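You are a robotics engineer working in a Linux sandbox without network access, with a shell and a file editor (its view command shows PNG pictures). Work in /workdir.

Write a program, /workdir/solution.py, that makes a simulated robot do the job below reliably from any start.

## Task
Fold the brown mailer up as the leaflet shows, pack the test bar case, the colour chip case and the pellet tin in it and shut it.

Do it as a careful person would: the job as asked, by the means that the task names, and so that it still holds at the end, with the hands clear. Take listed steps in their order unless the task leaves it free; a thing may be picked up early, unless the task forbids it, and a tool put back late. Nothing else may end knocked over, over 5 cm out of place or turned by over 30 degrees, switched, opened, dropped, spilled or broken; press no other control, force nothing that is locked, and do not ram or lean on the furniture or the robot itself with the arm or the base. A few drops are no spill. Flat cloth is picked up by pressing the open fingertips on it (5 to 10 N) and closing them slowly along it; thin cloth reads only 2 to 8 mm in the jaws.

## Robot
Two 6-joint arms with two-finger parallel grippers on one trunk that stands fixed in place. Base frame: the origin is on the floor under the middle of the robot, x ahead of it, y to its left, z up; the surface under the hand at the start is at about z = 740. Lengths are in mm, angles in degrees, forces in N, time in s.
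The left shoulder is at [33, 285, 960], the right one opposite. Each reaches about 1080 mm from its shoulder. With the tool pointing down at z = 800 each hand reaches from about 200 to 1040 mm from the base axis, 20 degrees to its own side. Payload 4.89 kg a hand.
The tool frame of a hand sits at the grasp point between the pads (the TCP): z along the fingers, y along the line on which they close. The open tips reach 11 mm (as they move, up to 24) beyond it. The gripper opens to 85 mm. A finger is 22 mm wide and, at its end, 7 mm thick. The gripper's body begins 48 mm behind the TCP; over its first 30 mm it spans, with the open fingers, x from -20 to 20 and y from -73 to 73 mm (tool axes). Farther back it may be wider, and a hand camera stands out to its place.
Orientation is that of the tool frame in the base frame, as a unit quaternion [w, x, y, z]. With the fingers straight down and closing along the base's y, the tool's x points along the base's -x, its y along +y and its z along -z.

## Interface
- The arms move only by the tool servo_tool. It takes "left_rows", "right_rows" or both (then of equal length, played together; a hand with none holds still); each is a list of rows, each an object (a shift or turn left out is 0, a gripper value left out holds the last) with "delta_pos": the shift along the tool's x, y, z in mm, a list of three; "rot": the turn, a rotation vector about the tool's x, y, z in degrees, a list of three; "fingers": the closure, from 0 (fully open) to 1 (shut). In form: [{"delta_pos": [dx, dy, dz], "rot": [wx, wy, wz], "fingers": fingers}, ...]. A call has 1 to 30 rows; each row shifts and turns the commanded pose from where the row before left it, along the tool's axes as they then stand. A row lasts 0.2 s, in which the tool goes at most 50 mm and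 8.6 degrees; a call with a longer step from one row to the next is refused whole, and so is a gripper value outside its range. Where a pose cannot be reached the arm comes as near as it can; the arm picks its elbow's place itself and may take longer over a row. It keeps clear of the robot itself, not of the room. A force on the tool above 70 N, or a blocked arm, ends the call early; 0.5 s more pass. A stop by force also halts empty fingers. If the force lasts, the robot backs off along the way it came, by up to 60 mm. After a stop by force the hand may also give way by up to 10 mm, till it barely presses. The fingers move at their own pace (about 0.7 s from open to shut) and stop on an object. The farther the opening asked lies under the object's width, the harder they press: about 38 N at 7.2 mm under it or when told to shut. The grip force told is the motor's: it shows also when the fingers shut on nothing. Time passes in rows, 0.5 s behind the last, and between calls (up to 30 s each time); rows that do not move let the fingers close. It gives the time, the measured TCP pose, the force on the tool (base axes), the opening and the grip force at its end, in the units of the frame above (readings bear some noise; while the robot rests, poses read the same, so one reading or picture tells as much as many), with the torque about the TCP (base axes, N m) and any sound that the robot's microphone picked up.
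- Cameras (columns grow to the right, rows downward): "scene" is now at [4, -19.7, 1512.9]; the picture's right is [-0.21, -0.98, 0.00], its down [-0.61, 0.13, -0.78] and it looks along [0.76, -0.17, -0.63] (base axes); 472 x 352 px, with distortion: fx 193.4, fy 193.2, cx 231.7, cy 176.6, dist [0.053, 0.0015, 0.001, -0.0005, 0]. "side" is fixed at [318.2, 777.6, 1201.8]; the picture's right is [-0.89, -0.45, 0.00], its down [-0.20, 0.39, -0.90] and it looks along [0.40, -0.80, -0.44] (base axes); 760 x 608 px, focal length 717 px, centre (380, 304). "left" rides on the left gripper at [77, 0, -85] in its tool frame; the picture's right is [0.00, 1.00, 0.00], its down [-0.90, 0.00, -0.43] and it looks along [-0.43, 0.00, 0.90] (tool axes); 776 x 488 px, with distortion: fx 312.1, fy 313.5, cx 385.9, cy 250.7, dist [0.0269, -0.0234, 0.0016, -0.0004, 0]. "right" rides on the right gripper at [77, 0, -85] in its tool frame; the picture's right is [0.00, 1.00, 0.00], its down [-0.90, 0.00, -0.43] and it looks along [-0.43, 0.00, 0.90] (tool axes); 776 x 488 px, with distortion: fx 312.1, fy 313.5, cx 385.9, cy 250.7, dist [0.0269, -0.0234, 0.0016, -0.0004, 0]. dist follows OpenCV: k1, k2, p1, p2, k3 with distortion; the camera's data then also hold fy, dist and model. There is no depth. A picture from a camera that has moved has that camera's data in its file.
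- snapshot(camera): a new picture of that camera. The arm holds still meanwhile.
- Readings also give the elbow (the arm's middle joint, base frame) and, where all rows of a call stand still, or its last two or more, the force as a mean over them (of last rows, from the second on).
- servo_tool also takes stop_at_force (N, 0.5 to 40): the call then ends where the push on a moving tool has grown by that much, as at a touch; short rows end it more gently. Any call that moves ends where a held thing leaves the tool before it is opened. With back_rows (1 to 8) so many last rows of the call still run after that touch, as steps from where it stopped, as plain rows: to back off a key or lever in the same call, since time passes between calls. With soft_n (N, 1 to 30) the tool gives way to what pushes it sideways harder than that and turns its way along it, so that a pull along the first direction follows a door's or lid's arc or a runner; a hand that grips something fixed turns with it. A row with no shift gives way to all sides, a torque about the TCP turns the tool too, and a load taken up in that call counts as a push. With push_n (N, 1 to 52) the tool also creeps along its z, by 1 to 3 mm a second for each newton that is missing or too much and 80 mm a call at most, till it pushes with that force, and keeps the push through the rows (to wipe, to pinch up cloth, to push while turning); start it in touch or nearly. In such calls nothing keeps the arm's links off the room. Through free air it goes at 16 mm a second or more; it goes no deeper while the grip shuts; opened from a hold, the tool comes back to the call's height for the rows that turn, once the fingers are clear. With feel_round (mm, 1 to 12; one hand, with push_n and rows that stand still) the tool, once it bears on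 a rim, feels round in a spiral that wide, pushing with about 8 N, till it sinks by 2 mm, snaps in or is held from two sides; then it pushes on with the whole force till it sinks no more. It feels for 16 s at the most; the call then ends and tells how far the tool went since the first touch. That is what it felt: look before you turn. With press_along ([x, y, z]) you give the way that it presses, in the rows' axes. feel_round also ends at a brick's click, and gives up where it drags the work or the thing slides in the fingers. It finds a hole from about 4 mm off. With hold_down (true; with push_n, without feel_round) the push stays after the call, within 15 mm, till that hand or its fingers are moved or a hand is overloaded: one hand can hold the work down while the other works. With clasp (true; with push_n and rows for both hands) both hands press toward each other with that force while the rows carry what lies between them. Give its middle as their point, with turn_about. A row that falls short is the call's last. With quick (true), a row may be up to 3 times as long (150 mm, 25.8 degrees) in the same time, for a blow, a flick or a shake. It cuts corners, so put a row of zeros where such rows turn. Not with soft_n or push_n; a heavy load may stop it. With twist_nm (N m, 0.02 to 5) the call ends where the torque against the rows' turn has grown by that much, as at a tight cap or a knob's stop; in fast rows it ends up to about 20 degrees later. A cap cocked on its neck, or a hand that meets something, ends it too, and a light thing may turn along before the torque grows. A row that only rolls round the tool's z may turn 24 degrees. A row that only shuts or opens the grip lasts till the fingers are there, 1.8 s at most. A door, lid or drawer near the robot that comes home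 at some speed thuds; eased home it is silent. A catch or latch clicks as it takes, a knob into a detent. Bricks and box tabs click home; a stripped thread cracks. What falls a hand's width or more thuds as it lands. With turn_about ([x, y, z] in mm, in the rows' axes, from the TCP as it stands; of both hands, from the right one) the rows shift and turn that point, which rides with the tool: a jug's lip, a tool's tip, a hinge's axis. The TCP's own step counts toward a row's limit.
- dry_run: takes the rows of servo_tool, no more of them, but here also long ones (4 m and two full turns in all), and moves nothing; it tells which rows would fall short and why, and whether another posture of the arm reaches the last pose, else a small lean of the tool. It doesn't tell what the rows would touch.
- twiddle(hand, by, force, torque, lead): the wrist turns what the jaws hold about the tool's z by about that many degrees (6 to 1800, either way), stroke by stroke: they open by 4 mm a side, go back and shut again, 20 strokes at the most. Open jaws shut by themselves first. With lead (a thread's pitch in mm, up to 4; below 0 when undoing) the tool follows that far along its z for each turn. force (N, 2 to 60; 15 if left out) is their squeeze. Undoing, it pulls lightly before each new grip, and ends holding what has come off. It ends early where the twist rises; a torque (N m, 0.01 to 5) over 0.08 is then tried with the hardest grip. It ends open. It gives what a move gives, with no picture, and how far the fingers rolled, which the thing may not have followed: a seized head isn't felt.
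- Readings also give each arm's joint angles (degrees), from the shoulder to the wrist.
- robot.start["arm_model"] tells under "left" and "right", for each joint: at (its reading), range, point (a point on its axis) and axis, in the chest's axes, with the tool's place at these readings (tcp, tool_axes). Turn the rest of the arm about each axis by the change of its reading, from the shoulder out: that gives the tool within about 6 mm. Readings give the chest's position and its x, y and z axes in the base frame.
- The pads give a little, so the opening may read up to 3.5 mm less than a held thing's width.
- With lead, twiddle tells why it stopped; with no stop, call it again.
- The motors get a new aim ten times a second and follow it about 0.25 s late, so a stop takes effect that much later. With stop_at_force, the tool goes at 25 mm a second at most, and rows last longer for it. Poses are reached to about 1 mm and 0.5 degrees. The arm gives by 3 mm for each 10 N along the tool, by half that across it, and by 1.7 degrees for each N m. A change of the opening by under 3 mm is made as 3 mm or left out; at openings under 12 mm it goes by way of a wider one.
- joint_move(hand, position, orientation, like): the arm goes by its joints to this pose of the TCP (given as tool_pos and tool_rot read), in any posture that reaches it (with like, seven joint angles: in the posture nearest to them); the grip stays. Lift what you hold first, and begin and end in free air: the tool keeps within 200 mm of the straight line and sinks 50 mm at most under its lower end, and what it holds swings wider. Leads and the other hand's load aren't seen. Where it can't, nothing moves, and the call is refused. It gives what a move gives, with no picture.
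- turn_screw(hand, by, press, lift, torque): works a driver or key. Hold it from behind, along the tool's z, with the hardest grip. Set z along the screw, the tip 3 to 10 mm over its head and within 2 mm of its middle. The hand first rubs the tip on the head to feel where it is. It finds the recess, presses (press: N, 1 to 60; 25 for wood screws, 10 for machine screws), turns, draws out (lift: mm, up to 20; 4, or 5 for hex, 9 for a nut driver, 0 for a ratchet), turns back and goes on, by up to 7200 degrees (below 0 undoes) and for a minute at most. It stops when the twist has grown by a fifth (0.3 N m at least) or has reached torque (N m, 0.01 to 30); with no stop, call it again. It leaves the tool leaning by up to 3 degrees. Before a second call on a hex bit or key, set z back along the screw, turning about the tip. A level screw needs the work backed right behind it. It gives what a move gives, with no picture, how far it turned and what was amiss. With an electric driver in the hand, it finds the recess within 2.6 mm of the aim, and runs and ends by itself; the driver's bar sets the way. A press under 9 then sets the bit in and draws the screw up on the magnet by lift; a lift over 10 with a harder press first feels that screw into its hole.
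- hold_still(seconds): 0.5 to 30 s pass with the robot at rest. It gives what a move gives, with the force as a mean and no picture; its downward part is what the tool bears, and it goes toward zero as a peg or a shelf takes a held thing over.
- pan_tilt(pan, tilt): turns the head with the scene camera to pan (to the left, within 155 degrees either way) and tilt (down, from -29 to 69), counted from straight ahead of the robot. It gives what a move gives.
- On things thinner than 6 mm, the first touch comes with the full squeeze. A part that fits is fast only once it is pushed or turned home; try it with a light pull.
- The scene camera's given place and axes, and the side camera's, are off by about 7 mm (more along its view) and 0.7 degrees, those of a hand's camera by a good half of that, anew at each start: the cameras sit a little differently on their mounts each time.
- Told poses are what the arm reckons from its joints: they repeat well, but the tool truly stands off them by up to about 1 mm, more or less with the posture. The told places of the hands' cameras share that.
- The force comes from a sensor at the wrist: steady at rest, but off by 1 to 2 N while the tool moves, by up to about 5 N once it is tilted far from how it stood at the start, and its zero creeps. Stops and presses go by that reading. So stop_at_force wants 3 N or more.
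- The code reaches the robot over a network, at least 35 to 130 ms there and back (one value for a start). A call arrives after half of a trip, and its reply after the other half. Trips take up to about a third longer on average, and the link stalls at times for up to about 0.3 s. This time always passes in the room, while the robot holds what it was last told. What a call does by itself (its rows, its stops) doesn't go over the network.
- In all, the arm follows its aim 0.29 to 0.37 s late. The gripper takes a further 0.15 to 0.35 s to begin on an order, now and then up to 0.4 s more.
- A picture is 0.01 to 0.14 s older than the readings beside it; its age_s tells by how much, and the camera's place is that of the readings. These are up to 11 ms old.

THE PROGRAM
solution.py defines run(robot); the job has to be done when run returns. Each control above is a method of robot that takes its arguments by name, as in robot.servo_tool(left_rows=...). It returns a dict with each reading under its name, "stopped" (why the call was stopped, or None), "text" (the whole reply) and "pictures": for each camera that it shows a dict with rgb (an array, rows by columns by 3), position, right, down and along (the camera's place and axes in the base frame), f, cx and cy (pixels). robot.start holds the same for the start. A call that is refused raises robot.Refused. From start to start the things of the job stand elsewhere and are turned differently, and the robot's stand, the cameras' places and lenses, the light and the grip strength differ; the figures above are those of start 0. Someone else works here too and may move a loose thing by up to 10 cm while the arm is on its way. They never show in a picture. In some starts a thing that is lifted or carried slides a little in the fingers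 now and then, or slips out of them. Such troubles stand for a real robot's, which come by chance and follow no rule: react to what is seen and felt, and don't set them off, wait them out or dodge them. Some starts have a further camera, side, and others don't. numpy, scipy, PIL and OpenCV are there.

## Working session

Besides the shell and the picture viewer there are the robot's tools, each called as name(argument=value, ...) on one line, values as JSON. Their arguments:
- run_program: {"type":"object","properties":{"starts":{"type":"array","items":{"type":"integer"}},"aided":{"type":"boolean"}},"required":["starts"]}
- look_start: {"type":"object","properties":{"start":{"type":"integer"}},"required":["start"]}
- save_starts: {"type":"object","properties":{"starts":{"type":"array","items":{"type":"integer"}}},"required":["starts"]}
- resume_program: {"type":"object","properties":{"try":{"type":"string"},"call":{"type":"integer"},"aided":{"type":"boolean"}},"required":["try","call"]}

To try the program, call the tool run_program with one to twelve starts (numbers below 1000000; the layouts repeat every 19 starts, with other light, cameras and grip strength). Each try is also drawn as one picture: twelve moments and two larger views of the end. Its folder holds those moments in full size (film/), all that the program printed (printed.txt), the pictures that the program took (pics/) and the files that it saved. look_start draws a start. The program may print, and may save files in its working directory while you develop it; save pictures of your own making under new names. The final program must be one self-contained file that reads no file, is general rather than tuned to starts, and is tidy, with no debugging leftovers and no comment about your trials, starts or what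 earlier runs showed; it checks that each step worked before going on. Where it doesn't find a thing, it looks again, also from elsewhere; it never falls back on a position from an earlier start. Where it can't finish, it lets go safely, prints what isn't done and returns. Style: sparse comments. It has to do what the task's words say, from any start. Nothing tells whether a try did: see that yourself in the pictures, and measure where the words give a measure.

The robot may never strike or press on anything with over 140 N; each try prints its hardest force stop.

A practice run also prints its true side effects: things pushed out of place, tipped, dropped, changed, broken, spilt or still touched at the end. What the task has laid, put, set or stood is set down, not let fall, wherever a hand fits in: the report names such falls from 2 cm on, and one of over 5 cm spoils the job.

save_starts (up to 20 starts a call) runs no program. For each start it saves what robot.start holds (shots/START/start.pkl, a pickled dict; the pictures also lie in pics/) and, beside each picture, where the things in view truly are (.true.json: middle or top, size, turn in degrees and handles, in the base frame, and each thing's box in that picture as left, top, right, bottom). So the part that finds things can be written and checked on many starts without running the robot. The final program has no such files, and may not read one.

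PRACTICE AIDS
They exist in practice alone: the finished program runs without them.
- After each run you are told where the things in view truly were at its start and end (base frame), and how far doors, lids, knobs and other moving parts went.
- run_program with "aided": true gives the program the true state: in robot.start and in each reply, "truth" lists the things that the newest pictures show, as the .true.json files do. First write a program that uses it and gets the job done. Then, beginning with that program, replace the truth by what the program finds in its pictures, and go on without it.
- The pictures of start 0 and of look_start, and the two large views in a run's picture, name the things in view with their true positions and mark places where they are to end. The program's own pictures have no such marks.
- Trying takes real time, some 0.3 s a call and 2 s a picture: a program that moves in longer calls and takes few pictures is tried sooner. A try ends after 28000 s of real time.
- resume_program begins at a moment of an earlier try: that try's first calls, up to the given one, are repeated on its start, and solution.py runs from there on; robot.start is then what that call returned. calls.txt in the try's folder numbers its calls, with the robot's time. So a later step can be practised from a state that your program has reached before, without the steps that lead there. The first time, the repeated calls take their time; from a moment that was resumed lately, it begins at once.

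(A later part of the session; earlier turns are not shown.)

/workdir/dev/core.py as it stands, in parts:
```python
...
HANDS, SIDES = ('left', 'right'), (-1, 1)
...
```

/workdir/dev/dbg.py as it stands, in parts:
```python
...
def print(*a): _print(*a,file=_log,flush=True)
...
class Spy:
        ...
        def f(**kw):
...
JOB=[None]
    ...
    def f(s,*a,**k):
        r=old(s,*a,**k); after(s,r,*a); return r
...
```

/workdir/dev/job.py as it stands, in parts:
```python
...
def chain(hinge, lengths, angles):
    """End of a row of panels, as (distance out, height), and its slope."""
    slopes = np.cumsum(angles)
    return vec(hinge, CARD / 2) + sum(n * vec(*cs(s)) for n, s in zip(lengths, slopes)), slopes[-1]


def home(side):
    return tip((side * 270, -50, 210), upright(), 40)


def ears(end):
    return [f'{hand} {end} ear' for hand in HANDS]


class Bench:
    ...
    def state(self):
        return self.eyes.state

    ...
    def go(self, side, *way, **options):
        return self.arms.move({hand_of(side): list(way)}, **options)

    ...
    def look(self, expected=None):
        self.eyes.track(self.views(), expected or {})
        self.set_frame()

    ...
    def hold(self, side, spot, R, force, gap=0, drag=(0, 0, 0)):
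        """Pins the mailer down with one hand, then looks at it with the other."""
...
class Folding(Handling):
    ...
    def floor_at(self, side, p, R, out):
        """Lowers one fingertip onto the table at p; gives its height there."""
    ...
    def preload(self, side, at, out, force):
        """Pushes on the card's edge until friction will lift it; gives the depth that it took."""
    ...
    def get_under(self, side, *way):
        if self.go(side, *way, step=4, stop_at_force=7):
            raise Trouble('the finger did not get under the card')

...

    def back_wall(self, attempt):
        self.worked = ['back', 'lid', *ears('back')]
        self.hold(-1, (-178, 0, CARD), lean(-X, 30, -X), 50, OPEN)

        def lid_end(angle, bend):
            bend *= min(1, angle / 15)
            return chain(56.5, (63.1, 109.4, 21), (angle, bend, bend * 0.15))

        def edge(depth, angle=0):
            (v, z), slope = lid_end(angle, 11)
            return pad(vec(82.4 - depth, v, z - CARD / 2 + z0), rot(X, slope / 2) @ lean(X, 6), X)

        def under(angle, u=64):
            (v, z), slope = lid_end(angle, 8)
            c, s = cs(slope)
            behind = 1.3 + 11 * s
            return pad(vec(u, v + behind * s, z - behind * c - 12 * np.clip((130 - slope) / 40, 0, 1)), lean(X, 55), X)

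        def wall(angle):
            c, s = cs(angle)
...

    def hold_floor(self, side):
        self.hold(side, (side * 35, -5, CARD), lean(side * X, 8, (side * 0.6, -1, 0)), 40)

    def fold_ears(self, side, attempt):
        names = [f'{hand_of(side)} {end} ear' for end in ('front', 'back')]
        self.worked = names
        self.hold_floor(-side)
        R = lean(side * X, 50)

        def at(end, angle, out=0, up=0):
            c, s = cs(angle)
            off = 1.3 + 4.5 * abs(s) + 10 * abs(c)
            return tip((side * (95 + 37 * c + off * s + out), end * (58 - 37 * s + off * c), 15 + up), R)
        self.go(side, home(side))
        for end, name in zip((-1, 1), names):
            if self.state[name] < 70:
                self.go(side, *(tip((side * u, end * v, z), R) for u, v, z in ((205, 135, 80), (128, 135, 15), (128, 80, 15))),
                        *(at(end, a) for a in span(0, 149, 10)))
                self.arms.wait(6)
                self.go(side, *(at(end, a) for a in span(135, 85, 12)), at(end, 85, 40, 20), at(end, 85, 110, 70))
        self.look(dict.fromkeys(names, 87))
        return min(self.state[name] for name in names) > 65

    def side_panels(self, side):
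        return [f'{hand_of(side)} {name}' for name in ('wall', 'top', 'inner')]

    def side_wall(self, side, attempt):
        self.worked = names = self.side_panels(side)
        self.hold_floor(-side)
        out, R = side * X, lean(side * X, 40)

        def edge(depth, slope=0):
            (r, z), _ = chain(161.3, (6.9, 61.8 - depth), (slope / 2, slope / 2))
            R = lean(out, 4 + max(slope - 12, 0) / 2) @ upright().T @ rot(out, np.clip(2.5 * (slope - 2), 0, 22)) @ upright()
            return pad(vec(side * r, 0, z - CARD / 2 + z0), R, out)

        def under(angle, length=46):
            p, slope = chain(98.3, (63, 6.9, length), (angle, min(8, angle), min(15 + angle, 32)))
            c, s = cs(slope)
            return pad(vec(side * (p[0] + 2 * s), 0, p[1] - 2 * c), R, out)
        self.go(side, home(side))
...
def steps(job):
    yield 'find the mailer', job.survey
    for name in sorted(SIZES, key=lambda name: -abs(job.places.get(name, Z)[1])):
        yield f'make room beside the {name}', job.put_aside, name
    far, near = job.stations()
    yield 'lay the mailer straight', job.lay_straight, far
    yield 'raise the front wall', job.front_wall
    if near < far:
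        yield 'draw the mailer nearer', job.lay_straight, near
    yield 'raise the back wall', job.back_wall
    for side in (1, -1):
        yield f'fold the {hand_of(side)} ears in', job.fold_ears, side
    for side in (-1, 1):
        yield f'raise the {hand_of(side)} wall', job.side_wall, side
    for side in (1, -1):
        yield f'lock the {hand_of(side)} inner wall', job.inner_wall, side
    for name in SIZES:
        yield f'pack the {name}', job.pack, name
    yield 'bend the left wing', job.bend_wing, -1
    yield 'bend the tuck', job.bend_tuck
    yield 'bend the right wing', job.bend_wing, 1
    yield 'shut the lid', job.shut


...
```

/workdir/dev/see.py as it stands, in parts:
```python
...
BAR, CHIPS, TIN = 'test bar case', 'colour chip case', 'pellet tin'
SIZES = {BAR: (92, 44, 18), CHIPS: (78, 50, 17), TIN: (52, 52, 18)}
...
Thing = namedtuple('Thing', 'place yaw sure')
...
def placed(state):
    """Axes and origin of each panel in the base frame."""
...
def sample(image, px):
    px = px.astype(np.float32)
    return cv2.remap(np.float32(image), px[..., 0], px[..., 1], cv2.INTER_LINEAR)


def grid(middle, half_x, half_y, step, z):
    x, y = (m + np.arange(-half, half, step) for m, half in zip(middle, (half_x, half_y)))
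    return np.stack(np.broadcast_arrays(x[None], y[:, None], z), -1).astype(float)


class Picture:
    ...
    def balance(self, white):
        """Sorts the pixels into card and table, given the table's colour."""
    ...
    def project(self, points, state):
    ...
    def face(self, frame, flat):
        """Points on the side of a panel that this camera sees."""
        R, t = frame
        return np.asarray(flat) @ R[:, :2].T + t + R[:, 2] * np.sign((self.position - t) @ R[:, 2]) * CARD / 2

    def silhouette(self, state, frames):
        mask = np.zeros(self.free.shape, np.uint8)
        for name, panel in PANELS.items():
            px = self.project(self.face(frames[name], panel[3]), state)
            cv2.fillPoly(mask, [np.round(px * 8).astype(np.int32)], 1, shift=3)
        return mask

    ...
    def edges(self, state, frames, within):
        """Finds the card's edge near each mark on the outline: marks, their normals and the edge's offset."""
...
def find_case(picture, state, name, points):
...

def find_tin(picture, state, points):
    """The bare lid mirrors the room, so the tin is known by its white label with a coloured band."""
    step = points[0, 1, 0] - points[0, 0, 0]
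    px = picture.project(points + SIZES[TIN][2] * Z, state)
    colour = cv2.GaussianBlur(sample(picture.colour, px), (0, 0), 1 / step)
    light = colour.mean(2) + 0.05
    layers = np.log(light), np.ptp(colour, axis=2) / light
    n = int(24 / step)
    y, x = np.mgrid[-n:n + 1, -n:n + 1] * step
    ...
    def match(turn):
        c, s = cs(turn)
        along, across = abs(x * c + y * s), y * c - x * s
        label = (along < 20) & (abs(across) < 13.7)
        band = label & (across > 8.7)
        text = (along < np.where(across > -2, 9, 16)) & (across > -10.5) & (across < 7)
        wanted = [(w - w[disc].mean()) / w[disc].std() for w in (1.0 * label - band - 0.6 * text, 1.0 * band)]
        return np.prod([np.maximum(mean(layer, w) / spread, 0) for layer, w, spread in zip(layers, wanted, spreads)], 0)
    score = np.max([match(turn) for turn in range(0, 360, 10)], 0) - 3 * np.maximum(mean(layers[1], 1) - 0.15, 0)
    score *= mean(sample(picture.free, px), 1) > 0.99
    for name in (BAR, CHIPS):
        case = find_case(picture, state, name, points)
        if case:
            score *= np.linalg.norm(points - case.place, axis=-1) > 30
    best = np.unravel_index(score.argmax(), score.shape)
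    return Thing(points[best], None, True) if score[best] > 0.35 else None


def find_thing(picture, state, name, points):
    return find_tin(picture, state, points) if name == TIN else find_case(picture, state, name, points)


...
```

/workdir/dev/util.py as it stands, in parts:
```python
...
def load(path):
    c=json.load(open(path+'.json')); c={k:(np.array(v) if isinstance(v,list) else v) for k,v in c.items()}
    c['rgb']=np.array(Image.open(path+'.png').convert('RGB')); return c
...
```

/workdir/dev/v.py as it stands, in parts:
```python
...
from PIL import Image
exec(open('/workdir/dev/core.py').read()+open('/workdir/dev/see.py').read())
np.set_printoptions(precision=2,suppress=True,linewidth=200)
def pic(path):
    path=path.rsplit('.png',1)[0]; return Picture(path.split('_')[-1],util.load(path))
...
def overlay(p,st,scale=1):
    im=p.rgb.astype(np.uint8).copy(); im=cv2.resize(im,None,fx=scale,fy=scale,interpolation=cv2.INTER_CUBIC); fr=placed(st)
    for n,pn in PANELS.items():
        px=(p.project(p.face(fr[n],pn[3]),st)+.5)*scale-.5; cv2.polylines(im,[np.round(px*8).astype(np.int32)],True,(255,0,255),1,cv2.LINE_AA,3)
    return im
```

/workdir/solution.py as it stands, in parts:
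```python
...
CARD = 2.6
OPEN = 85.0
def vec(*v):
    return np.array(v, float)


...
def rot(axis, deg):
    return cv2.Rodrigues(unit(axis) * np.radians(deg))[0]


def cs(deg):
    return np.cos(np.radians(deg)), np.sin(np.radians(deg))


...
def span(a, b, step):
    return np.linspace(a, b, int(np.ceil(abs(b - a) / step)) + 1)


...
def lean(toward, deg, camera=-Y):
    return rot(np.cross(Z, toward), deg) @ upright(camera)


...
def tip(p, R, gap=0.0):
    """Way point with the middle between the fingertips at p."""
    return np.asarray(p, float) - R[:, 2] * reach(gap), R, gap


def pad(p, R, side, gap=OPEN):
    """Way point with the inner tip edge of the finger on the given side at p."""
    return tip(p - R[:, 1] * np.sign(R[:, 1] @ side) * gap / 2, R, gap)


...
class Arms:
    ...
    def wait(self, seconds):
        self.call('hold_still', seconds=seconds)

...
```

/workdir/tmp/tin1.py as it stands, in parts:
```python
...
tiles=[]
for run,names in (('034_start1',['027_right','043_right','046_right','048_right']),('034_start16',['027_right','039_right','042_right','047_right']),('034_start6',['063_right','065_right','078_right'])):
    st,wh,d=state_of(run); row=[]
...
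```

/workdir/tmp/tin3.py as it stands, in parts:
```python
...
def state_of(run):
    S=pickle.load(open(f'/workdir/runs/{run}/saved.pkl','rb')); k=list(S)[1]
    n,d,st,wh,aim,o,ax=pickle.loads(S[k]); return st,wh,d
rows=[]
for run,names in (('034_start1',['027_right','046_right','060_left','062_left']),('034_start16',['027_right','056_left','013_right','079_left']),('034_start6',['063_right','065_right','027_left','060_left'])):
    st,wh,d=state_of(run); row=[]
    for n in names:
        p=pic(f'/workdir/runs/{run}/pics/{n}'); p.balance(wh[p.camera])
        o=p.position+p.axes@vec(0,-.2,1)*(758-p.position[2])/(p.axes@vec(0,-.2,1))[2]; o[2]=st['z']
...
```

```bash
cd /workdir && python3 - <<'E'
s=open('dev/job.py').read()
a=s.index('    def back_wall(self, attempt):'); b=s.index('    def fold_ears(')
new='''    def hold_floor(self, side):
        self.hold(side, (side * 35, -5, CARD), lean(side * X, 8, (side * 0.6, -1, 0)), 45)

    def lift_lid(self, attempt):
        self.worked = ['back', 'lid']
        self.hold_floor(-1)

        def edge(depth, angle=0):
            (v, z), slope = lid_end(angle, 11)
            return pad(vec(82.4 - depth, v, z - CARD / 2 + z0), rot(X, slope / 2) @ lean(X, 6), X)
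        self.go(1, home(1))
        R = lean(X, 55)
        if self.state['back'] < 9:
            z0 = self.floor_at(1, vec(90, 250, 0), lean(X, 6), X)
            depth = self.preload(1, edge, X, 5 + attempt)
            self.go(1, *(edge(depth + a / 14, a) for a in span(1, 31, 2)), step=10, rest=4)
            self.go(1, *(edge(depth + 1, a) for a in span(28, 16, 3)), edge(-2, 14), edge(-14, 14), step=10)
            self.go(1, pad(vec(100, 246, 40), R, X), step=15)
        else:
            self.go(1, pad(vec(230, 246, 100), R, X), pad(vec(170, 246, 14), R, X))
        self.go(1, pad(vec(90, 246, 12), R, X), step=15)
        self.get_under(1, pad(vec(64, 246, 12), R, X))
        self.go(1, *(under_lid(a) for a in span(10, 68, 5)), step=20, rest=5)
        self.go(1, *(under_lid(a) for a in span(62, 22, 7)), under_lid(22, 170))
        self.look({'back': 32, 'lid': 0})
        return self.state['back'] > 22

    def back_wall(self, attempt):
        self.worked = ['back', 'lid', *ears('back')]
        self.hold(-1, (-178, 0, CARD), lean(-X, 30, -X), 50, OPEN)

        def wall(angle):
            c, s = cs(angle)
            normal, late = vec(0, s, -c), np.clip((angle - 95) / 45, 0, 1)
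            R = lean(vec(*cs(35 + 20 * late), 0), 65 - 32 * late, vec(*cs(20 * late - 55), 0))
            off = 1.3 + abs(normal @ R) @ (11, 5, 0)
            return tip(vec(72 - 10 * late, 56.5 + 50 * c, 1.3 + 50 * s) + normal * off, R)
        self.go(1, home(1))
        if self.state['back'] < 58:
            low = max(self.state['back'] - 14, 10)
            self.go(1, under_lid(low, 200), under_lid(low, 100))
            self.get_under(1, under_lid(low))
            self.go(1, *(under_lid(a) for a in span(low, 134, 6)), step=20, rest=10)
            self.go(1, *(under_lid(a) for a in span(128, 58, 7)), under_lid(58, 170))
        p, R, _ = wall(50)
        self.go(1, *((p + d, R, 0) for d in ((170, 40, 90), (110, 30, 10), (30, 20, 0))))
        self.go(1, *(wall(a) for a in [*span(55, 150, 6), *span(152, 161, 2)]), step=20)
        self.arms.wait(9)
        self.go(1, *(wall(a) for a in span(150, 70, 8)), (p + (110, 0, 20), R, 0), (p + (200, 0, 100), R, 0))
        self.look({'back': 87, 'lid': 0, **dict.fromkeys(ears('back'), -30)})
        return self.state['back'] > 78

'''
s=s[:a]+new+s[b:]
s=s.replace('''def home(side):''','''def lid_end(angle, bend):
    """Where the tuck is when the back wall stands at an angle and the lid gives by so much."""
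    bend *= min(1, angle / 15)
    return chain(56.5, (63.1, 109.4, 21), (angle, bend, bend * 0.15))


def under_lid(angle, u=64):
    """Way point with one finger of the right hand behind the tuck."""
    (v, z), slope = lid_end(angle, 8)
    c, s = cs(slope)
    behind = 1.3 + 11 * s
    return pad(vec(u, v + behind * s, z - behind * c - 12 * np.clip((130 - slope) / 40, 0, 1)), lean(X, 55), X)


def home(side):''')
s=s.replace("""    yield 'raise the back wall', job.back_wall""","""    yield 'lift the lid off the table', job.lift_lid
    yield 'raise the back wall', job.back_wall""")
open('dev/job.py','w').write(s)
E
grep -v "^   c" runs/035_start16/log.txt | sed -n '/draw the/,/raise the back/p'; grep -n -B3 -A3 "STOP 42" runs/035_start1/log.txt | cut -c1-200; grep -A7 "look #50" runs/035_start1/log.txt | grep see
sed -i "s/^RESUME=.*//" solution.py; python3 - <<'E'
s=open('/workdir/B').read()
s=s.replace("r,w=v.split(':');","r,w,*as_=v.split(':');").replace("src+=f'RESUME={(w,S[w])!r}\\n'","src+=f'RESUME={(as_[0] if as_ else w,S[w])!r}\\n'")
open('/workdir/B','w').write(s)
E
./B "from=035_start3:back wall:lift the lid off the table"
```

```text
STEP draw the mailer nearer call 84 t=174
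  look #89 q=0.89 at=[719.5 -21.5 -87.6] err=[ 0.5 -0.5  0.4] 
  look #98 q=0.83 at=[651.7  -5.6 -89.9] err=[ 0.7 -0.6  0.1] 
  look #107 q=0.72 at=[636.3  -1.6 -90. ] err=[ 0.3 -0.6 -0. ] 
STEP raise the back wall call 107 t=212
36-   c 39 servo t=69 l:[-319.1  -57.3   46.9] F=[0.2 0.2 0.7] o=70.4 
37-   c 40 servo t=71 l:[-319.1  -57.4   21.3] F=[-0.  -0.2  0.5] o=70.4 
38-   c 41 servo t=74 l:[-318.9  -57.5   26.6] F=[ 0.9 -0.2  0.2] o=44.0 
39:  !! STOP 42 stopped in row 7 (left hand): the held thing left the tool; the commanded pose is now the measured one
40-   c 42 servo t=77 l:[-384.8  -53.8   41.3] F=[0.9 0.1 0.6] o=34.4 touch
41-make room beside the test bar case: stopped in row 7 (left hand): the held thing left the tool; the commanded pose is now the measured one
42-   c 43 hold_ t=78 l:[-384.8  -53.8   41.2] F=[0.3 0.1 0.5] o=36.4 r:[395.7  29.  249.3] F=[ 0.3  0.2 -1.6] o=85.2 
  see 53 test (array([-383.7,  -53.5]), np.True_) (array([-0.5,  1.1]), -0.7, 749.0, 0)
  see 55 test (array([-383.1,  -53.7]), np.True_) (array([-0.7,  0.5]), -0.7, 749.0, 0)
raise the back wall call 73
```

resume_program(try="035_start3", call=73, aided=true)

```text
start 3: the program ran to its end; ended at 944 s after 290 calls; force stops 0; side effects: none; picture: runs/036_start3/film.png
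truly, at the start (base frame, mm): brown mailer middle [554.0, -22.0, 741.0], turned -89.0 degrees; test bar case middle [461.0, 320.0, 749.0], turned 12.0 degrees; brown mailer inside top [558.0, -22.0, 743.0], turned -89.0 degrees; colour chip case middle [763.0, 309.0, 748.0], turned -124.0 degrees; pellet tin middle [725.0, -374.0, 749.0], turned 35.0 degrees; brown mailer right inner wall middle [557.0, -221.0, 741.0], turned to 0.0 degrees (shut 90.0, open 0.0); brown mailer right wall top middle [557.0, -187.0, 741.0], turned to 0.0 degrees (shut 90.0, open 0.0); brown mailer right back ear middle [643.0, -140.0, 741.0], turned to 0.0 degrees (shut 90.0, open 0.0); brown mailer right outer wall middle [556.0, -152.0, 741.0], turned to -0.0 degrees (shut 90.0, open 0.0); brown mailer right lid wing middle [731.0, -129.0, 741.0], turned to 0.0 degrees (shut 90.0, open 0.0); brown mailer right front ear middle [470.0, -143.0, 741.0], turned to -0.0 degrees (shut 90.0, open 0.0); brown mailer left inner wall middle [551.0, 177.0, 741.0], turned to 0.0 degrees (shut 90.0, open 0.0); brown mailer back wall middle [642.0, -20.0, 741.0], turned to -0.0 degrees (shut 90.0, open 0.0); brown mailer left wall top middle [552.0, 143.0, 741.0], turned to 0.0 degrees (shut 90.0, open 0.0); brown mailer lid middle [729.0, -19.0, 741.0], turned to -0.0 degrees (shut 90.0, open 0.0); brown mailer front wall middle [467.0, -23.0, 741.0], turned to 0.0 degrees (shut 90.0, open 0.0)
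truly, at the end (base frame, mm): brown mailer middle [556.0, -8.0, 741.0], turned -88.0 degrees; test bar case middle [555.0, 54.0, 752.0], turned 4.0 degrees; brown mailer inside top [560.0, -8.0, 743.0], turned -88.0 degrees; colour chip case middle [559.0, -62.0, 751.0], turned -177.0 degrees; pellet tin middle [555.0, -2.0, 752.0], turned -9.0 degrees; brown mailer right wall top middle [560.0, -103.0, 804.0], turned to 92.4 degrees (shut 90.0, open 0.0); brown mailer left wall top middle [552.0, 87.0, 805.0], turned to 89.9 degrees (shut 90.0, open 0.0); brown mailer right lid wing middle [560.0, -95.0, 779.0], turned to 89.8 degrees (shut 90.0, open 0.0); brown mailer left lid wing middle [554.0, 80.0, 779.0], turned to 89.0 degrees (shut 90.0, open 0.0); brown mailer right back ear middle [590.0, -102.0, 771.0], turned to 89.5 degrees (shut 90.0, open 0.0); brown mailer left back ear middle [583.0, 89.0, 771.0], turned to 89.5 degrees (shut 90.0, open 0.0); brown mailer right outer wall middle [560.0, -106.0, 773.0], turned to 89.6 degrees (shut 90.0, open 0.0); brown mailer left outer wall middle [552.0, 91.0, 773.0], turned to 89.6 degrees (shut 90.0, open 0.0); brown mailer right inner wall middle [560.0, -99.0, 773.0], turned to 87.0 degrees (shut 90.0, open 0.0); brown mailer left inner wall middle [553.0, 84.0, 774.0], turned to 89.5 degrees (shut 90.0, open 0.0); brown mailer right front ear middle [528.0, -104.0, 772.0], turned to 89.5 degrees (shut 90.0, open 0.0)
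truly, parts that move: brown mailer right inner wall turns from 90 (shut) to 0 (open) degrees: 0 at the start, 0 to 110 on the way, 87 at the end; brown mailer right wall top turns from 90 (shut) to 0 (open) degrees: 0 at the start, -0.4 to 94.2 on the way, 92.4 at the end; brown mailer right back ear turns from 90 (shut) to 0 (open) degrees: 0 at the start, -44.3 to 151.2 on the way, 89.5 at the end; brown mailer right outer wall turns from 90 (shut) to 0 (open) degrees: -0 at the start, -0 to 90.4 on the way, 89.6 at the end; brown mailer right lid wing turns from 90 (shut) to 0 (open) degrees: 0 at the start, -11.3 to 153.2 on the way, 89.8 at the end; brown mailer right front ear turns from 90 (shut) to 0 (open) degrees: -0 at the start, -67.3 to 150 on the way, 89.5 at the end; brown mailer left inner wall turns from 90 (shut) to 0 (open) degrees: 0 at the start, 0 to 109.4 on the way, 89.5 at the end; brown mailer back wall turns from 90 (shut) to 0 (open) degrees: -0 at the start, -0 to 152.2 on the way, 91.2 at the end
```

```bash
cd /workdir && ./L 036
```

```text
== 036_start3
STEP lift the lid off the table call 73 t=151
  look #81 q=0.93 at=[550.1  -7.  -89.5] err=[ 1.1 -0.  -0.5] 
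  look #96 q=0.91 at=[551.5  -7.1 -88.8] err=[ 0.5 -0.1  0.2] back=28/28 lid=2/1
STEP raise the back wall call 96 t=210
  look #104 q=0.87 at=[546.4  -7.4 -88.1] err=[ 0.4 -0.4 -0.1] 
  look #116 q=0.81 at=[544.7  -6.9 -88.2] err=[-0.3  0.1 -0.2] back=89/90 lid=1/-0 LBE=-30/-21 RBE=-22
STEP fold the right ears in call 116 t=279
  look #124 q=0.86 at=[543.9  -7.1 -88.2] err=[-0.1 -0.1 -0.2] LBE=-30/-21
  look #133 q=0.77 at=[545.   -7.8 -88.4] err=[-0.   0.2 -0.4] LBE=-30/-21 RFE=87/88 RBE=87/88
STEP fold the left ears in call 133 t=337
  look #141 q=0.87 at=[545.6  -6.9 -88.6] err=[ 1.6  1.1 -0.6] 
  look #150 q=0.84 at=[546.6  -6.2 -88.4] err=[ 0.6  0.8 -0.4] LFE=87/88 LBE=87/87
STEP raise the left wall call 150 t=397
  look #165 q=0.77 at=[547.5  -6.5 -88.6] err=[ 1.5  0.5 -0.6] LW=44/44 LT=-2 LI=23
STEP raise the right wall call 165 t=434
  look #173 q=0.72 at=[546.5  -7.2 -88.4] err=[ 0.5 -0.2 -0.4] 
  look #187 q=0.69 at=[547.7  -7.5 -88.5] err=[-0.3  0.5 -0.5] RW=45 RT=0 RI=21
STEP lock the right inner wall call 187 t=493
  SOUND 194 click, click
  look #202 q=0.70 at=[548.7  -8.2 -88.5] err=[ 0.7 -0.2  0.5] RW=89 RT=90 RI=90/86
STEP lock the left inner wall call 202 t=529
  look #210 q=0.77 at=[548.4  -6.9 -88.8] err=[ 0.4  1.1 -0.8] 
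  SOUND 217 click, click
  look #225 q=0.81 at=[549.8  -6.3 -88.7] err=[ 0.8  0.7 -0.7] LW=89 LT=90 LI=90/89
STEP pack the test bar case call 225 t=587
  look #230 q=0.70 at=[549.2  -6.9 -88.7] err=[ 1.2  0.1 -0.7] 
  see 233 test (array([-387.4,  -67.6]), np.True_) (array([1.9, 0.9]), 0.1, 749.0, 0)
  see 235 test (array([-387.7,  -66.6]), np.True_) (array([2.9, 1.1]), 0.1, 749.0, 0)
  see 250 test (array([-58.4,   2.1]), np.True_) (array([1. , 1.6]), -0.6, 752.0, 0)
STEP pack the colour chip case call 250 t=636
  look #253 q=0.73 at=[549.9  -6.5 -88.7] err=[ 0.9  0.5 -0.7] 
  see 256 colo (array([-312. ,  221.4]), np.True_) (array([1.4, 1.2]), 0.3, 748.0, 0)
  see 258 colo (array([-312.8,  222.1]), np.True_) (array([2.1, 2.1]), 0.3, 748.0, 0)
  see 274 colo (array([53.3,  1.4]), np.True_) (array([-0.5,  0.2]), 0.0, 751.0, 0)
STEP pack the pellet tin call 274 t=685
  look #277 q=0.74 at=[550.5  -6.6 -88.6] err=[ 0.5  0.4 -0.6] 
  see 280 pell (array([372.4, 165.7]), True) (array([ 0.2, -0.8]), False, 749.0, 0)
  see 282 pell (array([370.8, 164.6]), True) (array([-1. ,  0.7]), False, 749.0, 0)
  see 295 pell None None
  spots edge 374 {'test': array([16.1, -2.2]), 'colo': array([18.1,  2.8]), 'pell': array([-6.9, -6.2])}
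  see 299 pell (array([-4.8, -1.1]), True) (array([ 0.3, -0.8]), False, 752.0, 0)
STEP bend the left wing call 299 t=737
  look #304 q=0.86 at=[550.9  -6.5 -88.6] err=[ 0.9  0.5 -0.6] 
  look #310 q=0.80 at=[552.1  -6.5 -88.4] err=[ 1.1  0.5 -0.4] LWg=85/89
STEP bend the tuck call 310 t=776
  look #317 q=0.71 at=[550.9  -6.4 -87.9] err=[-0.1  0.6  0.1] 
  !! STOP 322 stopped in row 4 (right hand): the held thing left the tool; the commanded pose is now the measured one
  look #326 q=0.69 at=[553.   -6.7 -87.9] err=[0.  0.3 0.1] lid=4/1 tuck=64/50
STEP bend the right wing call 326 t=825
  look #332 q=0.76 at=[554.1  -6.7 -88. ] err=[ 0.1  0.3 -0. ] tuck=64/50 RWg=75/89
bend the right wing: not yet done
  look #338 q=0.72 at=[554.5  -6.6 -88.1] err=[ 0.5  0.4 -0.1] RWg=85/89
  look #343 q=0.82 at=[554.4  -6.9 -87.9] err=[0.4 0.1 0.1] 
  look #349 q=0.81 at=[556.1  -7.1 -87.8] err=[ 0.1 -0.1  0.2] RWg=85/90
STEP shut the lid call 349 t=896
  look #363 q=0.84 at=[556.9  -7.3 -88.2] err=[ 0.9  0.7 -0.2] lid=101 tuck=89 LT=95/90 RFE=81/90 RWg=85/90
The mailer is folded, packed and shut.
END t=944 real=1092
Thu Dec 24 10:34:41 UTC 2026
```

View /workdir/runs/036_start3/film.png

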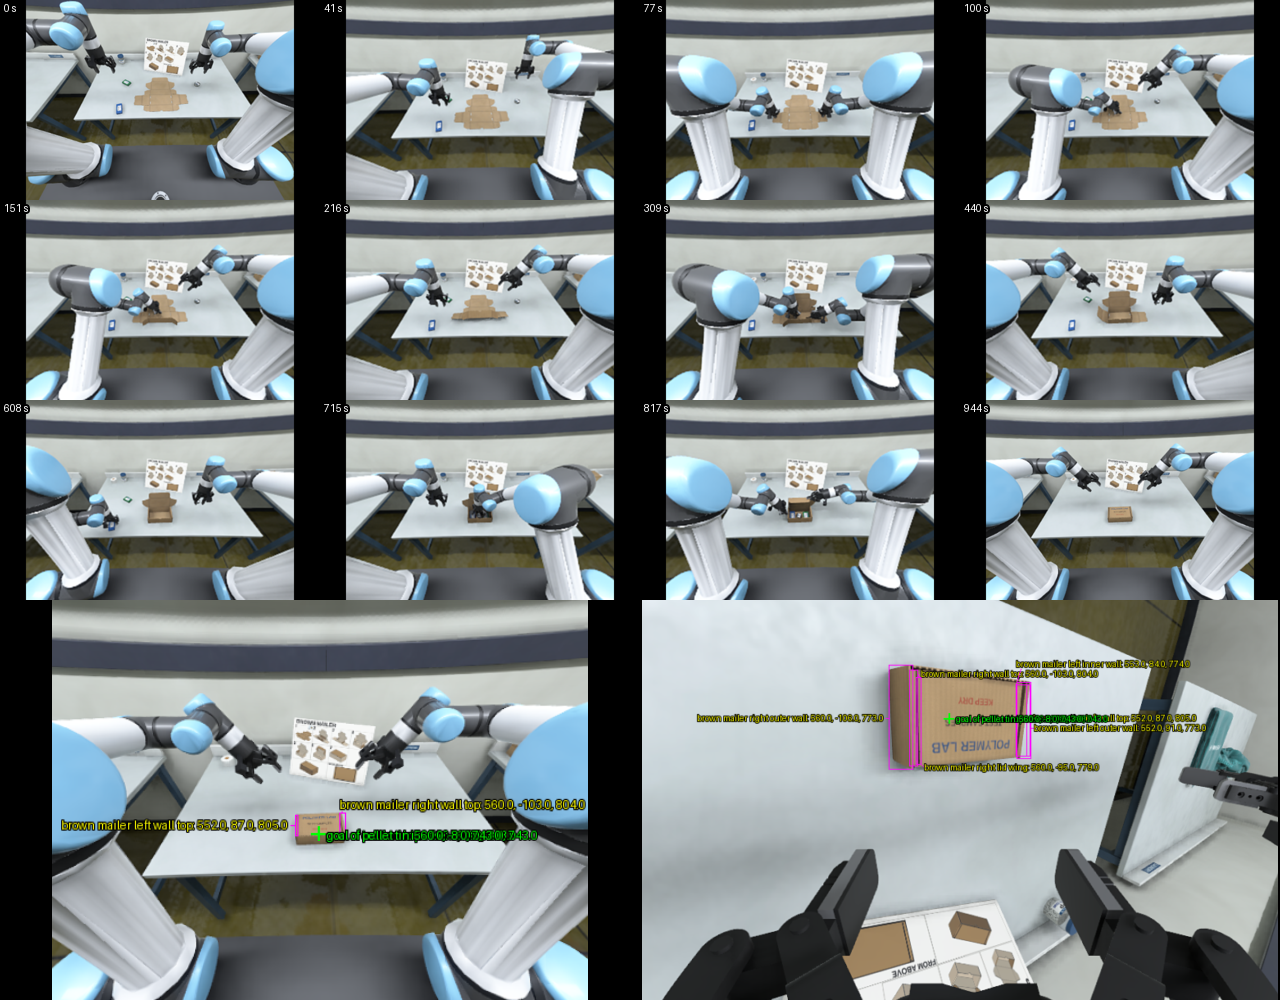

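```bash
cd /workdir
cp -r dev dev_ok036; cat > dev/looks.py <<'E'
exec(open('/workdir/dev/v.py').read())
TN={'front wall':'front','back wall':'back','lid':'lid','tuck flap':'tuck'}
for h in HANDS: TN.update({f'{h} front ear':f'{h} front ear',f'{h} back ear':f'{h} back ear',f'{h} outer wall':f'{h} wall',f'{h} wall top':f'{h} top',f'{h} inner wall':f'{h} inner',f'{h} lid wing':f'{h} wing'})
def looks(run):
    """list of (n, pictures, expected, state, truth)"""
    L=pickle.load(open(f'/workdir/runs/{run}/looks.pkl','rb'))
    calls=[l for l in open(f'/workdir/runs/{run}/calls.txt') if l.strip()[:1].isdigit()]
    snaps=[i+1 for i,l in enumerate(calls) if 'snapshot' in l]
    fs=[f for f in sorted(glob.glob(f'/workdir/runs/{run}/pics/*.png')) if not f.split('/')[-1].startswith('000_')]
    return L,snaps,fs
E
python3 - <<'E'
exec(open('/workdir/dev/looks.py').read())
L,sn,fs=looks('036_start3'); print(len(L),len(sn),len(fs)); print([l[0] for l in L]); print(sn); print([f.split('/')[-1][:-4] for f in fs])
E
head -3 runs/036_start3/calls.txt; sed -n 72,84p runs/036_start3/calls.txt | cut -c1-100
```

```text
26 62 43
[81, 96, 104, 116, 124, 133, 141, 150, 165, 173, 187, 202, 210, 225, 230, 253, 277, 304, 310, 317, 326, 332, 338, 343, 349, 363]
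[3, 9, 10, 12, 13, 15, 16, 18, 19, 22, 24, 26, 36, 38, 40, 41, 49, 50, 56, 73, 81, 96, 104, 116, 124, 133, 141, 150, 165, 173, 187, 202, 210, 225, 229, 230, 233, 235, 250, 252, 253, 256, 258, 274, 276, 277, 280, 282, 295, 297, 299, 304, 310, 317, 326, 332, 337, 338, 343, 349, 362, 363]
['096_right', '106_right', '124_right', '134_right', '149_right', '158_right', '169_right', '178_left', '189_left', '205_left', '214_right', '230_right', '246_right', '255_left', '271_left', '275_left', '276_right', '279_left', '281_left', '297_left', '299_left', '300_right', '304_left', '306_left', '323_right', '325_left', '326_right', '329_right', '331_right', '345_left', '347_scene', '349_right', '354_left', '361_left', '368_right', '378_right', '384_right', '389_left', '390_right', '396_right', '402_right', '416_left', '417_right']
1 1.2 s pan_tilt
2 3.7 s servo_tool
3 3.8 s snapshot
72 150.8 s servo_tool
73 150.9 s snapshot
74 153.3 s servo_tool
75 157.8 s servo_tool
76 161.0 s servo_tool
77 164.7 s servo_tool
78 167.2 s servo_tool
79 169.9 s servo_tool
80 171.3 s servo_tool
81 171.4 s snapshot
82 173.3 s servo_tool
83 176.8 s servo_tool
84 178.9 s servo_tool
```

```bash
cd /workdir && python3 - <<'E'
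s=open('dev/looks.py').read()
s=s.replace("    return L,snaps,fs\n","""    F=dict(zip(snaps[-len(fs):],fs)); out=[]; prev=None
    for n,cams,e,st,th,wh in L:
        P=[pic(F[n-len(cams)+1+i]) for i in range(len(cams))]
        for p in P: p.balance(wh[p.camera])
        tr={TN[k]:t['now'] for k,t in th.items() if k in TN}
        if 'brown mailer' in th: m=th['brown mailer']; tr.update(x=m['centre'][0],y=m['centre'][1],yaw=m['yaw'])
        out.append(dict(n=n,P=P,e=e,st=st,tr=tr,prev=prev or st)); prev=st
    return out
def show_edges(p,st,scale=2,within=2):
    im=overlay(p,st,scale); fr=placed(st); found,tried=p.edges(st,fr,within)
    for name,rows in found.items():
        px=p.project(p.face(fr[name],rows[:,:2]),st); d=rows[:,4]-(px*rows[:,2:4]).sum(1)
        for q,n,dd in zip(px,rows[:,2:4],d): cv2.circle(im,tuple(np.int32((q+n*dd+.5)*scale)),2,(0,255,0) if abs(dd)<1.2 else (255,0,0),-1)
    m=p.silhouette(st,fr); ys,xs=np.nonzero(m); cx,cy=int((xs.min()+xs.max())/2*scale),int((ys.min()+ys.max())/2*scale)
    im=np.pad(im,((400,400),(400,400),(0,0))); return im[cy+400-260:cy+400+260,cx+400-320:cx+400+320]
def tile(ims,n=2,f='/workdir/tmp/t.png'):
    ims=ims+[ims[0]*0]*(-len(ims)%n); Image.fromarray(np.vstack([np.hstack(ims[i:i+n]) for i in range(0,len(ims),n)])).save(f)
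""")
open('dev/looks.py','w').write(s)
exec(s)
L={l['n']:l for l in looks('036_start3')}
tile([show_edges(L[n]['P'][-1],L[n]['st']) for n in (187,326,332,363)])
E
```

```text
(no output)
```

View /workdir/tmp/t.png

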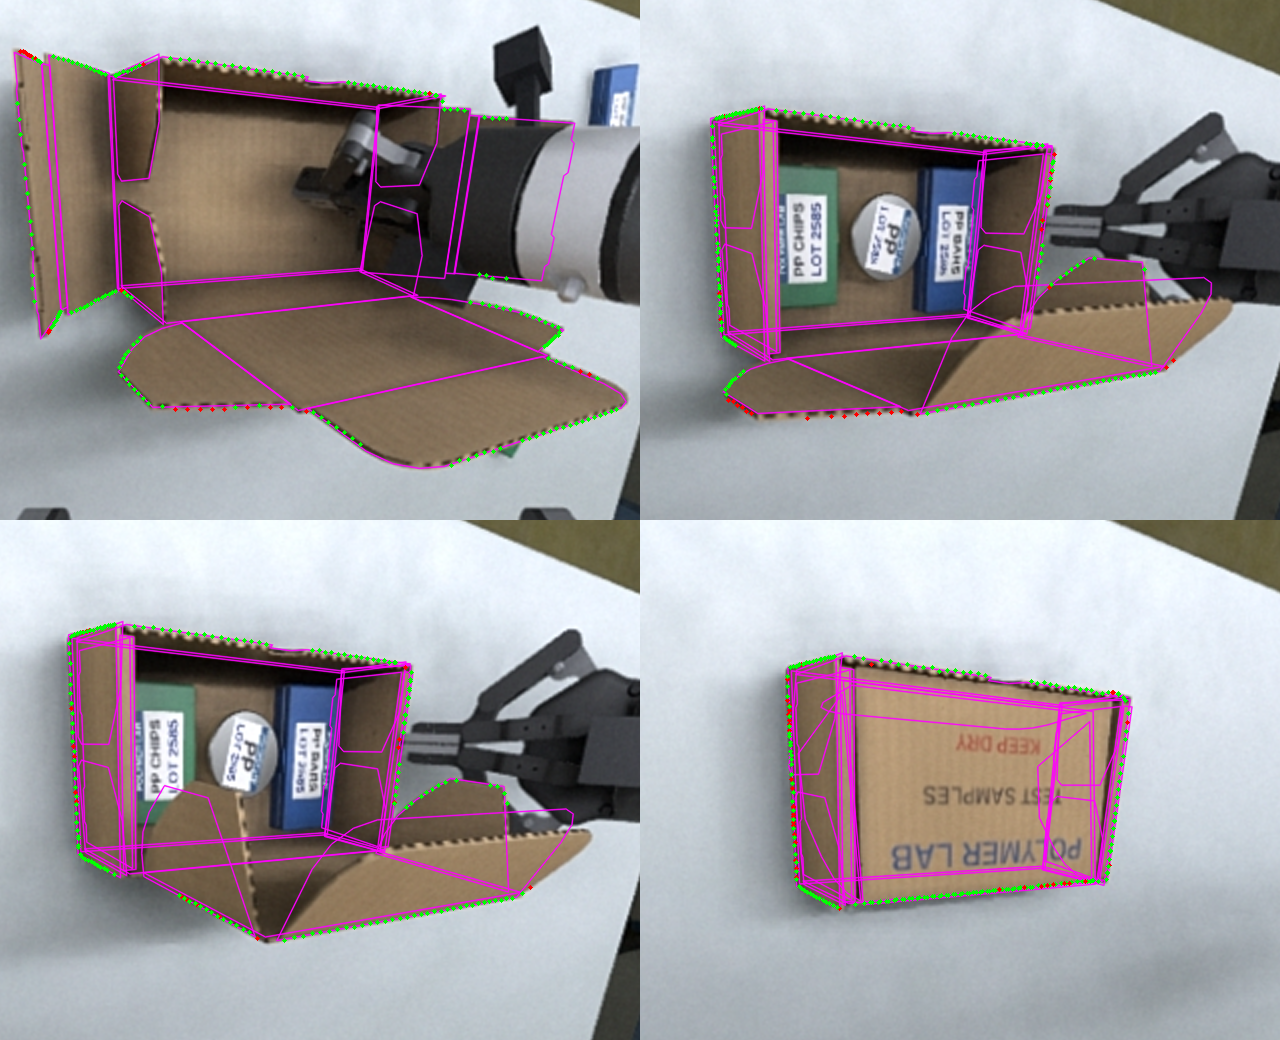

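```bash
cd /workdir && python3 - <<'E'
from PIL import Image
import numpy as np
d='/workdir/runs/036_start3/pics/'
ims=[np.array(Image.open(d+n+'.png').convert('RGB').crop((230,40,550,320)).resize((640,560))) for n in ('345_left','349_right')]
Image.fromarray(np.hstack(ims)).save('/workdir/tmp/t.png')
E
```

```text
(no output)
```

View /workdir/tmp/t.png

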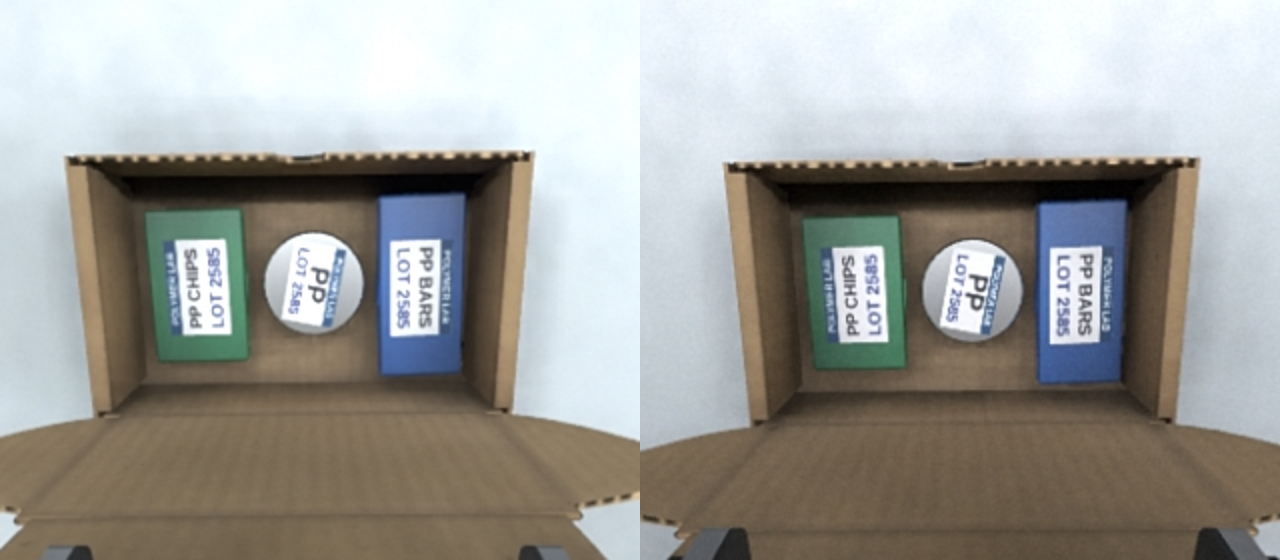

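```bash
cd /workdir && cat > tmp/tin5.py <<'E'
exec(open('/workdir/dev/v.py').read())
src=open('/workdir/dev/see.py').read(); src=src[src.index('def find_tin('):src.index('def find_thing(')]
src=src.replace("    return Thing(points[best]","    return score[best],points[best]\n    return Thing(points[best]")
def state_of(run):
    S=pickle.load(open(f'/workdir/runs/{run}/saved.pkl','rb')); k=list(S)[-1]
    n,d,st,wh,aim,o,ax=pickle.loads(S[k]); return st,wh,d
POS=[('036_start3',n) for n in ('345_left','349_right','329_right','331_right')]+[('034_start1','027_right'),('034_start1','046_right'),('034_start16','027_right'),('034_start16','047_right'),('034_start6','063_right'),('034_start6','065_right')]
NEG=[('036_start3',n) for n in ('297_left','323_right','279_left','304_left')]+[('034_start1','074_right'),('034_start1','081_right'),('034_start16','012_left'),('034_start16','079_left'),('034_start16','082_left'),('034_start16','056_left'),('034_start6','047_left')]
def load(run,n):
    st,wh,d=state_of(run); p=pic(f'/workdir/runs/{run}/pics/{n}'); p.balance(wh[p.camera])
    o=p.position+p.axes@vec(0,-.2,1)*(758-p.position[2])/(p.axes@vec(0,-.2,1))[2]; o[2]=st['z']
    return p,st,grid(o,150,150,1.0,st['z'])
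POS=[load(*a) for a in POS]; NEG=[load(*a) for a in NEG]
for w in ('1.0 * label - band - 0.6 * text','0.6 * label - 0.8 * band - 0.7 * text','0.4 * label - 0.7 * band - 0.6 * text','0.5 * label - 0.6 * band - 0.7 * text'):
    exec(src.replace('1.0 * label - band - 0.6 * text',w))
    print(w,vec(*(find_tin(*a)[0] for a in POS)),vec(*(find_tin(*a)[0] for a in NEG)))
s2=src.replace("text = (along < np.where(across > -2, 9, 16)) & (across > -10.5) & (across < 7)","text = (along < 9) & (abs(across - 2.5) < 4.5) | (along < 16) & (abs(across + 7.5) < 2.5)")
for w in ('0.6 * label - 0.8 * band - 0.7 * text','0.5 * label - 0.6 * band - 0.7 * text'):
    exec(s2.replace('1.0 * label - band - 0.6 * text',w))
    print('B',w,vec(*(find_tin(*a)[0] for a in POS)),vec(*(find_tin(*a)[0] for a in NEG)))
E
python3 tmp/tin5.py
```

```text
1.0 * label - band - 0.6 * text [0.32 0.36 0.41 0.5  0.5  0.53 0.5  0.48 0.56 0.59] [0.3  0.26 0.36 0.18 0.22 0.02 0.24 0.26 0.25 0.2  0.21]
0.6 * label - 0.8 * band - 0.7 * text [0.3  0.33 0.3  0.31 0.37 0.35 0.42 0.4  0.38 0.41] [0.19 0.17 0.27 0.15 0.16 0.02 0.15 0.18 0.18 0.15 0.18]
0.4 * label - 0.7 * band - 0.6 * text [0.29 0.32 0.24 0.21 0.3  0.25 0.37 0.36 0.28 0.3 ] [0.14 0.14 0.26 0.18 0.14 0.02 0.13 0.17 0.17 0.18 0.21]
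0.5 * label - 0.6 * band - 0.7 * text [0.25 0.28 0.24 0.24 0.3  0.27 0.34 0.33 0.3  0.32] [0.12 0.1  0.16 0.09 0.09 0.01 0.09 0.11 0.11 0.09 0.1 ]
B 0.6 * label - 0.8 * band - 0.7 * text [0.36 0.4  0.38 0.4  0.47 0.44 0.5  0.48 0.47 0.5 ] [0.24 0.21 0.34 0.19 0.2  0.03 0.19 0.24 0.24 0.19 0.23]
B 0.5 * label - 0.6 * band - 0.7 * text [0.33 0.37 0.34 0.35 0.42 0.39 0.45 0.44 0.42 0.45] [0.18 0.16 0.26 0.13 0.15 0.02 0.14 0.19 0.18 0.14 0.16]
```

```bash
cd /workdir && python3 - <<'E'
s=open('dev/see.py').read()
a=s.index('def find_tin('); b=s.index('def find_thing(')
new='''def likeness(image, pattern, region):
    """How well a pattern matches an image at each place, from 0 to 1."""
    mean = lambda image, weights: cv2.filter2D(image, -1, weights * region / region.sum())
    pattern = (pattern - pattern[region].mean()) / pattern[region].std()
    return np.maximum(mean(image, pattern), 0) / np.sqrt(mean(image ** 2, 1) - mean(image, 1) ** 2 + 0.05 ** 2)


def find_tin(picture, state, points):
    """The bare lid mirrors the room, so the tin is known by its white label with a coloured band."""
    step = points[0, 1, 0] - points[0, 0, 0]
    px = picture.project(points + SIZES[TIN][2] * Z, state)
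    colour = cv2.GaussianBlur(sample(picture.colour, px), (0, 0), 1 / step)
    light = colour.mean(2) + 0.05
    tint = np.ptp(colour, axis=2) / light
    n = int(24 / step)
    y, x = np.mgrid[-n:n + 1, -n:n + 1] * step
    disc = np.hypot(x, y) < 24

    def match(turn):
        c, s = cs(turn)
        along, across = abs(x * c + y * s), y * c - x * s
        band = (along < 20) & (abs(across - 11.2) < 2.5)
        text = (along < 9) & (abs(across - 2.5) < 4) | (along < 16) & (abs(across + 7.5) < 2.5)
        return likeness(-np.log(light), band + 0.7 * text, (along < 19) & (abs(across) < 13)) * likeness(tint, 1.0 * band, disc)
    score = np.max([match(turn) for turn in range(0, 360, 10)], 0)
    score -= 3 * np.maximum(cv2.filter2D(tint, -1, disc / disc.sum()) - 0.15, 0)
    score *= cv2.erode(sample(picture.free, px), np.uint8(disc))
    for name in (BAR, CHIPS):
        case = find_case(picture, state, name, points)
        if case:
            score *= np.linalg.norm(points - case.place, axis=-1) > 30
    best = np.unravel_index(score.argmax(), score.shape)
    return Thing(points[best], None, True) if score[best] > 0.4 else None


'''
open('dev/see.py','w').write(s[:a]+new+s[b:])
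s=open('tmp/tin5.py').read(); s=s[:s.index("for w in")]+"""exec(src); t=time.time()
R=[find_tin(*a) for a in NEG]
print(vec(*(find_tin(*a)[0] for a in POS)),vec(*(r[0] for r in R)),(time.time()-t)/21); print([find_tin(*a)[1] for a in POS[:4]],R[2][1])
"""
open('tmp/tin5.py','w').write(s)
E
python3 tmp/tin5.py
```

```text
[0.41 0.43 0.4  0.43 0.49 0.48 0.53 0.51 0.5  0.53] [0.39 0.35 0.49 0.35 0.29 0.05 0.26 0.33 0.33 0.35 0.41] 1.602300144377209
[array([550.4 ,  -1.06, 740.96]), array([548.32,  -1.06, 740.96]), array([ 724.73, -374.16,  740.96]), array([ 724.32, -373.49,  740.96])] [392.77 261.36 740.96]
```

```bash
cd /workdir && python3 - <<'E'
s=open('dev/see.py').read()
a=s.index('def likeness('); b=s.index('def find_thing(')
new='''def find_tin(picture, state, points):
    """The bare lid mirrors the room, so the tin is known by a faint circle round a white label with a coloured band."""
    step = points[0, 1, 0] - points[0, 0, 0]
    length, _, height = SIZES[TIN]
    px = picture.project(points + height * Z, state)
    blur = lambda image, mm: cv2.GaussianBlur(image, (0, 0), mm / step)
    mean = lambda image, weights: cv2.filter2D(image, -1, weights / np.abs(weights).sum())
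    colour = blur(sample(picture.colour, px), 0.8)
    light = colour.mean(2) + 0.05
    layers = np.log(light), np.ptp(colour, axis=2) / light
    n = int(length / 2 / step) + 3
    y, x = np.mgrid[-n:n + 1, -n:n + 1] * step
    disc = np.hypot(x, y) < length / 2 - 2
    spreads = [np.sqrt(mean(layer ** 2, disc) - mean(layer, disc) ** 2 + 0.05 ** 2) for layer in layers]

    def label(turn):
        c, s = cs(turn)
        along, across = abs(x * c + y * s), y * c - x * s
        paper = (along < 20) & (abs(across) < 13.7)
        band = paper & (across > 8.7)
        text = (along < 9) & (abs(across - 2.5) < 4.5) | (along < 16) & (abs(across + 7.5) < 2.5)
        wanted = [disc * (w - w[disc].mean()) / w[disc].std() / disc.sum() for w in (0.6 * paper - 0.7 * band - 0.7 * text, 1.0 * band)]
        return np.prod([np.maximum(cv2.filter2D(layer, -1, w), 0) / s for layer, w, s in zip(layers, wanted, spreads)], 0)
    down, across = np.gradient(layers[0], step)
    strength = blur(across ** 2 + down ** 2, 1.2) + 0.02 ** 2
    ring, angle = np.exp(-(np.hypot(x, y) - length / 2) ** 2), 2 * np.arctan2(y, x)
    rim = (mean(blur(across ** 2 - down ** 2, 1.2) / strength, ring * np.cos(angle))
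           + mean(blur(2 * across * down, 1.2) / strength, ring * np.sin(angle)))
    score = np.max([label(turn) for turn in range(0, 360, 10)], 0) * rim
    score *= (mean(layers[1], disc) < 0.22) & (mean(sample(picture.free, px), disc) > 0.99)
    best = np.unravel_index(score.argmax(), score.shape)
    global RIM; RIM=rim[best]
    return Thing(points[best], None, True) if score[best] > 0.4 else None


'''
open('dev/see.py','w').write(s[:a]+new+s[b:])
s=open('tmp/tin5.py').read(); s=s[:s.index("exec(src); t=")]+"""exec(src); t=time.time()
for S in (POS,NEG):
    R=[(*find_tin(*a),RIM) for a in S]; print(vec(*(r[0] for r in R)),vec(*(r[2] for r in R)))
    if S is POS: print([r[1][:2] for r in R])
print((time.time()-t)/21)
"""
open('tmp/tin5.py','w').write(s)
E
python3 tmp/tin5.py
```

```text
[0.54 0.59 0.44 0.57 0.54 0.61 0.59 0.6  0.65 0.7 ] [1.52 1.52 1.15 1.42 1.17 1.36 1.18 1.27 1.35 1.36]
[array([550.4 ,  -1.06]), array([548.32,  -1.06]), array([ 724.73, -374.16]), array([ 724.32, -373.49]), array([ 681.89, -354.63]), array([ 683.39, -354.9 ]), array([ 703.2 , -449.07]), array([ 703.14, -449.51]), array([ 917.62, -156.68]), array([ 917.19, -156.08])]
[0.14 0.14 0.14 0.13 0.01 0.   0.03 0.05 0.01 0.12 0.22] [0.67 0.64 0.52 0.63 0.06 0.1  0.22 0.24 0.48 0.66 0.65]
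0.7387641611553374
```

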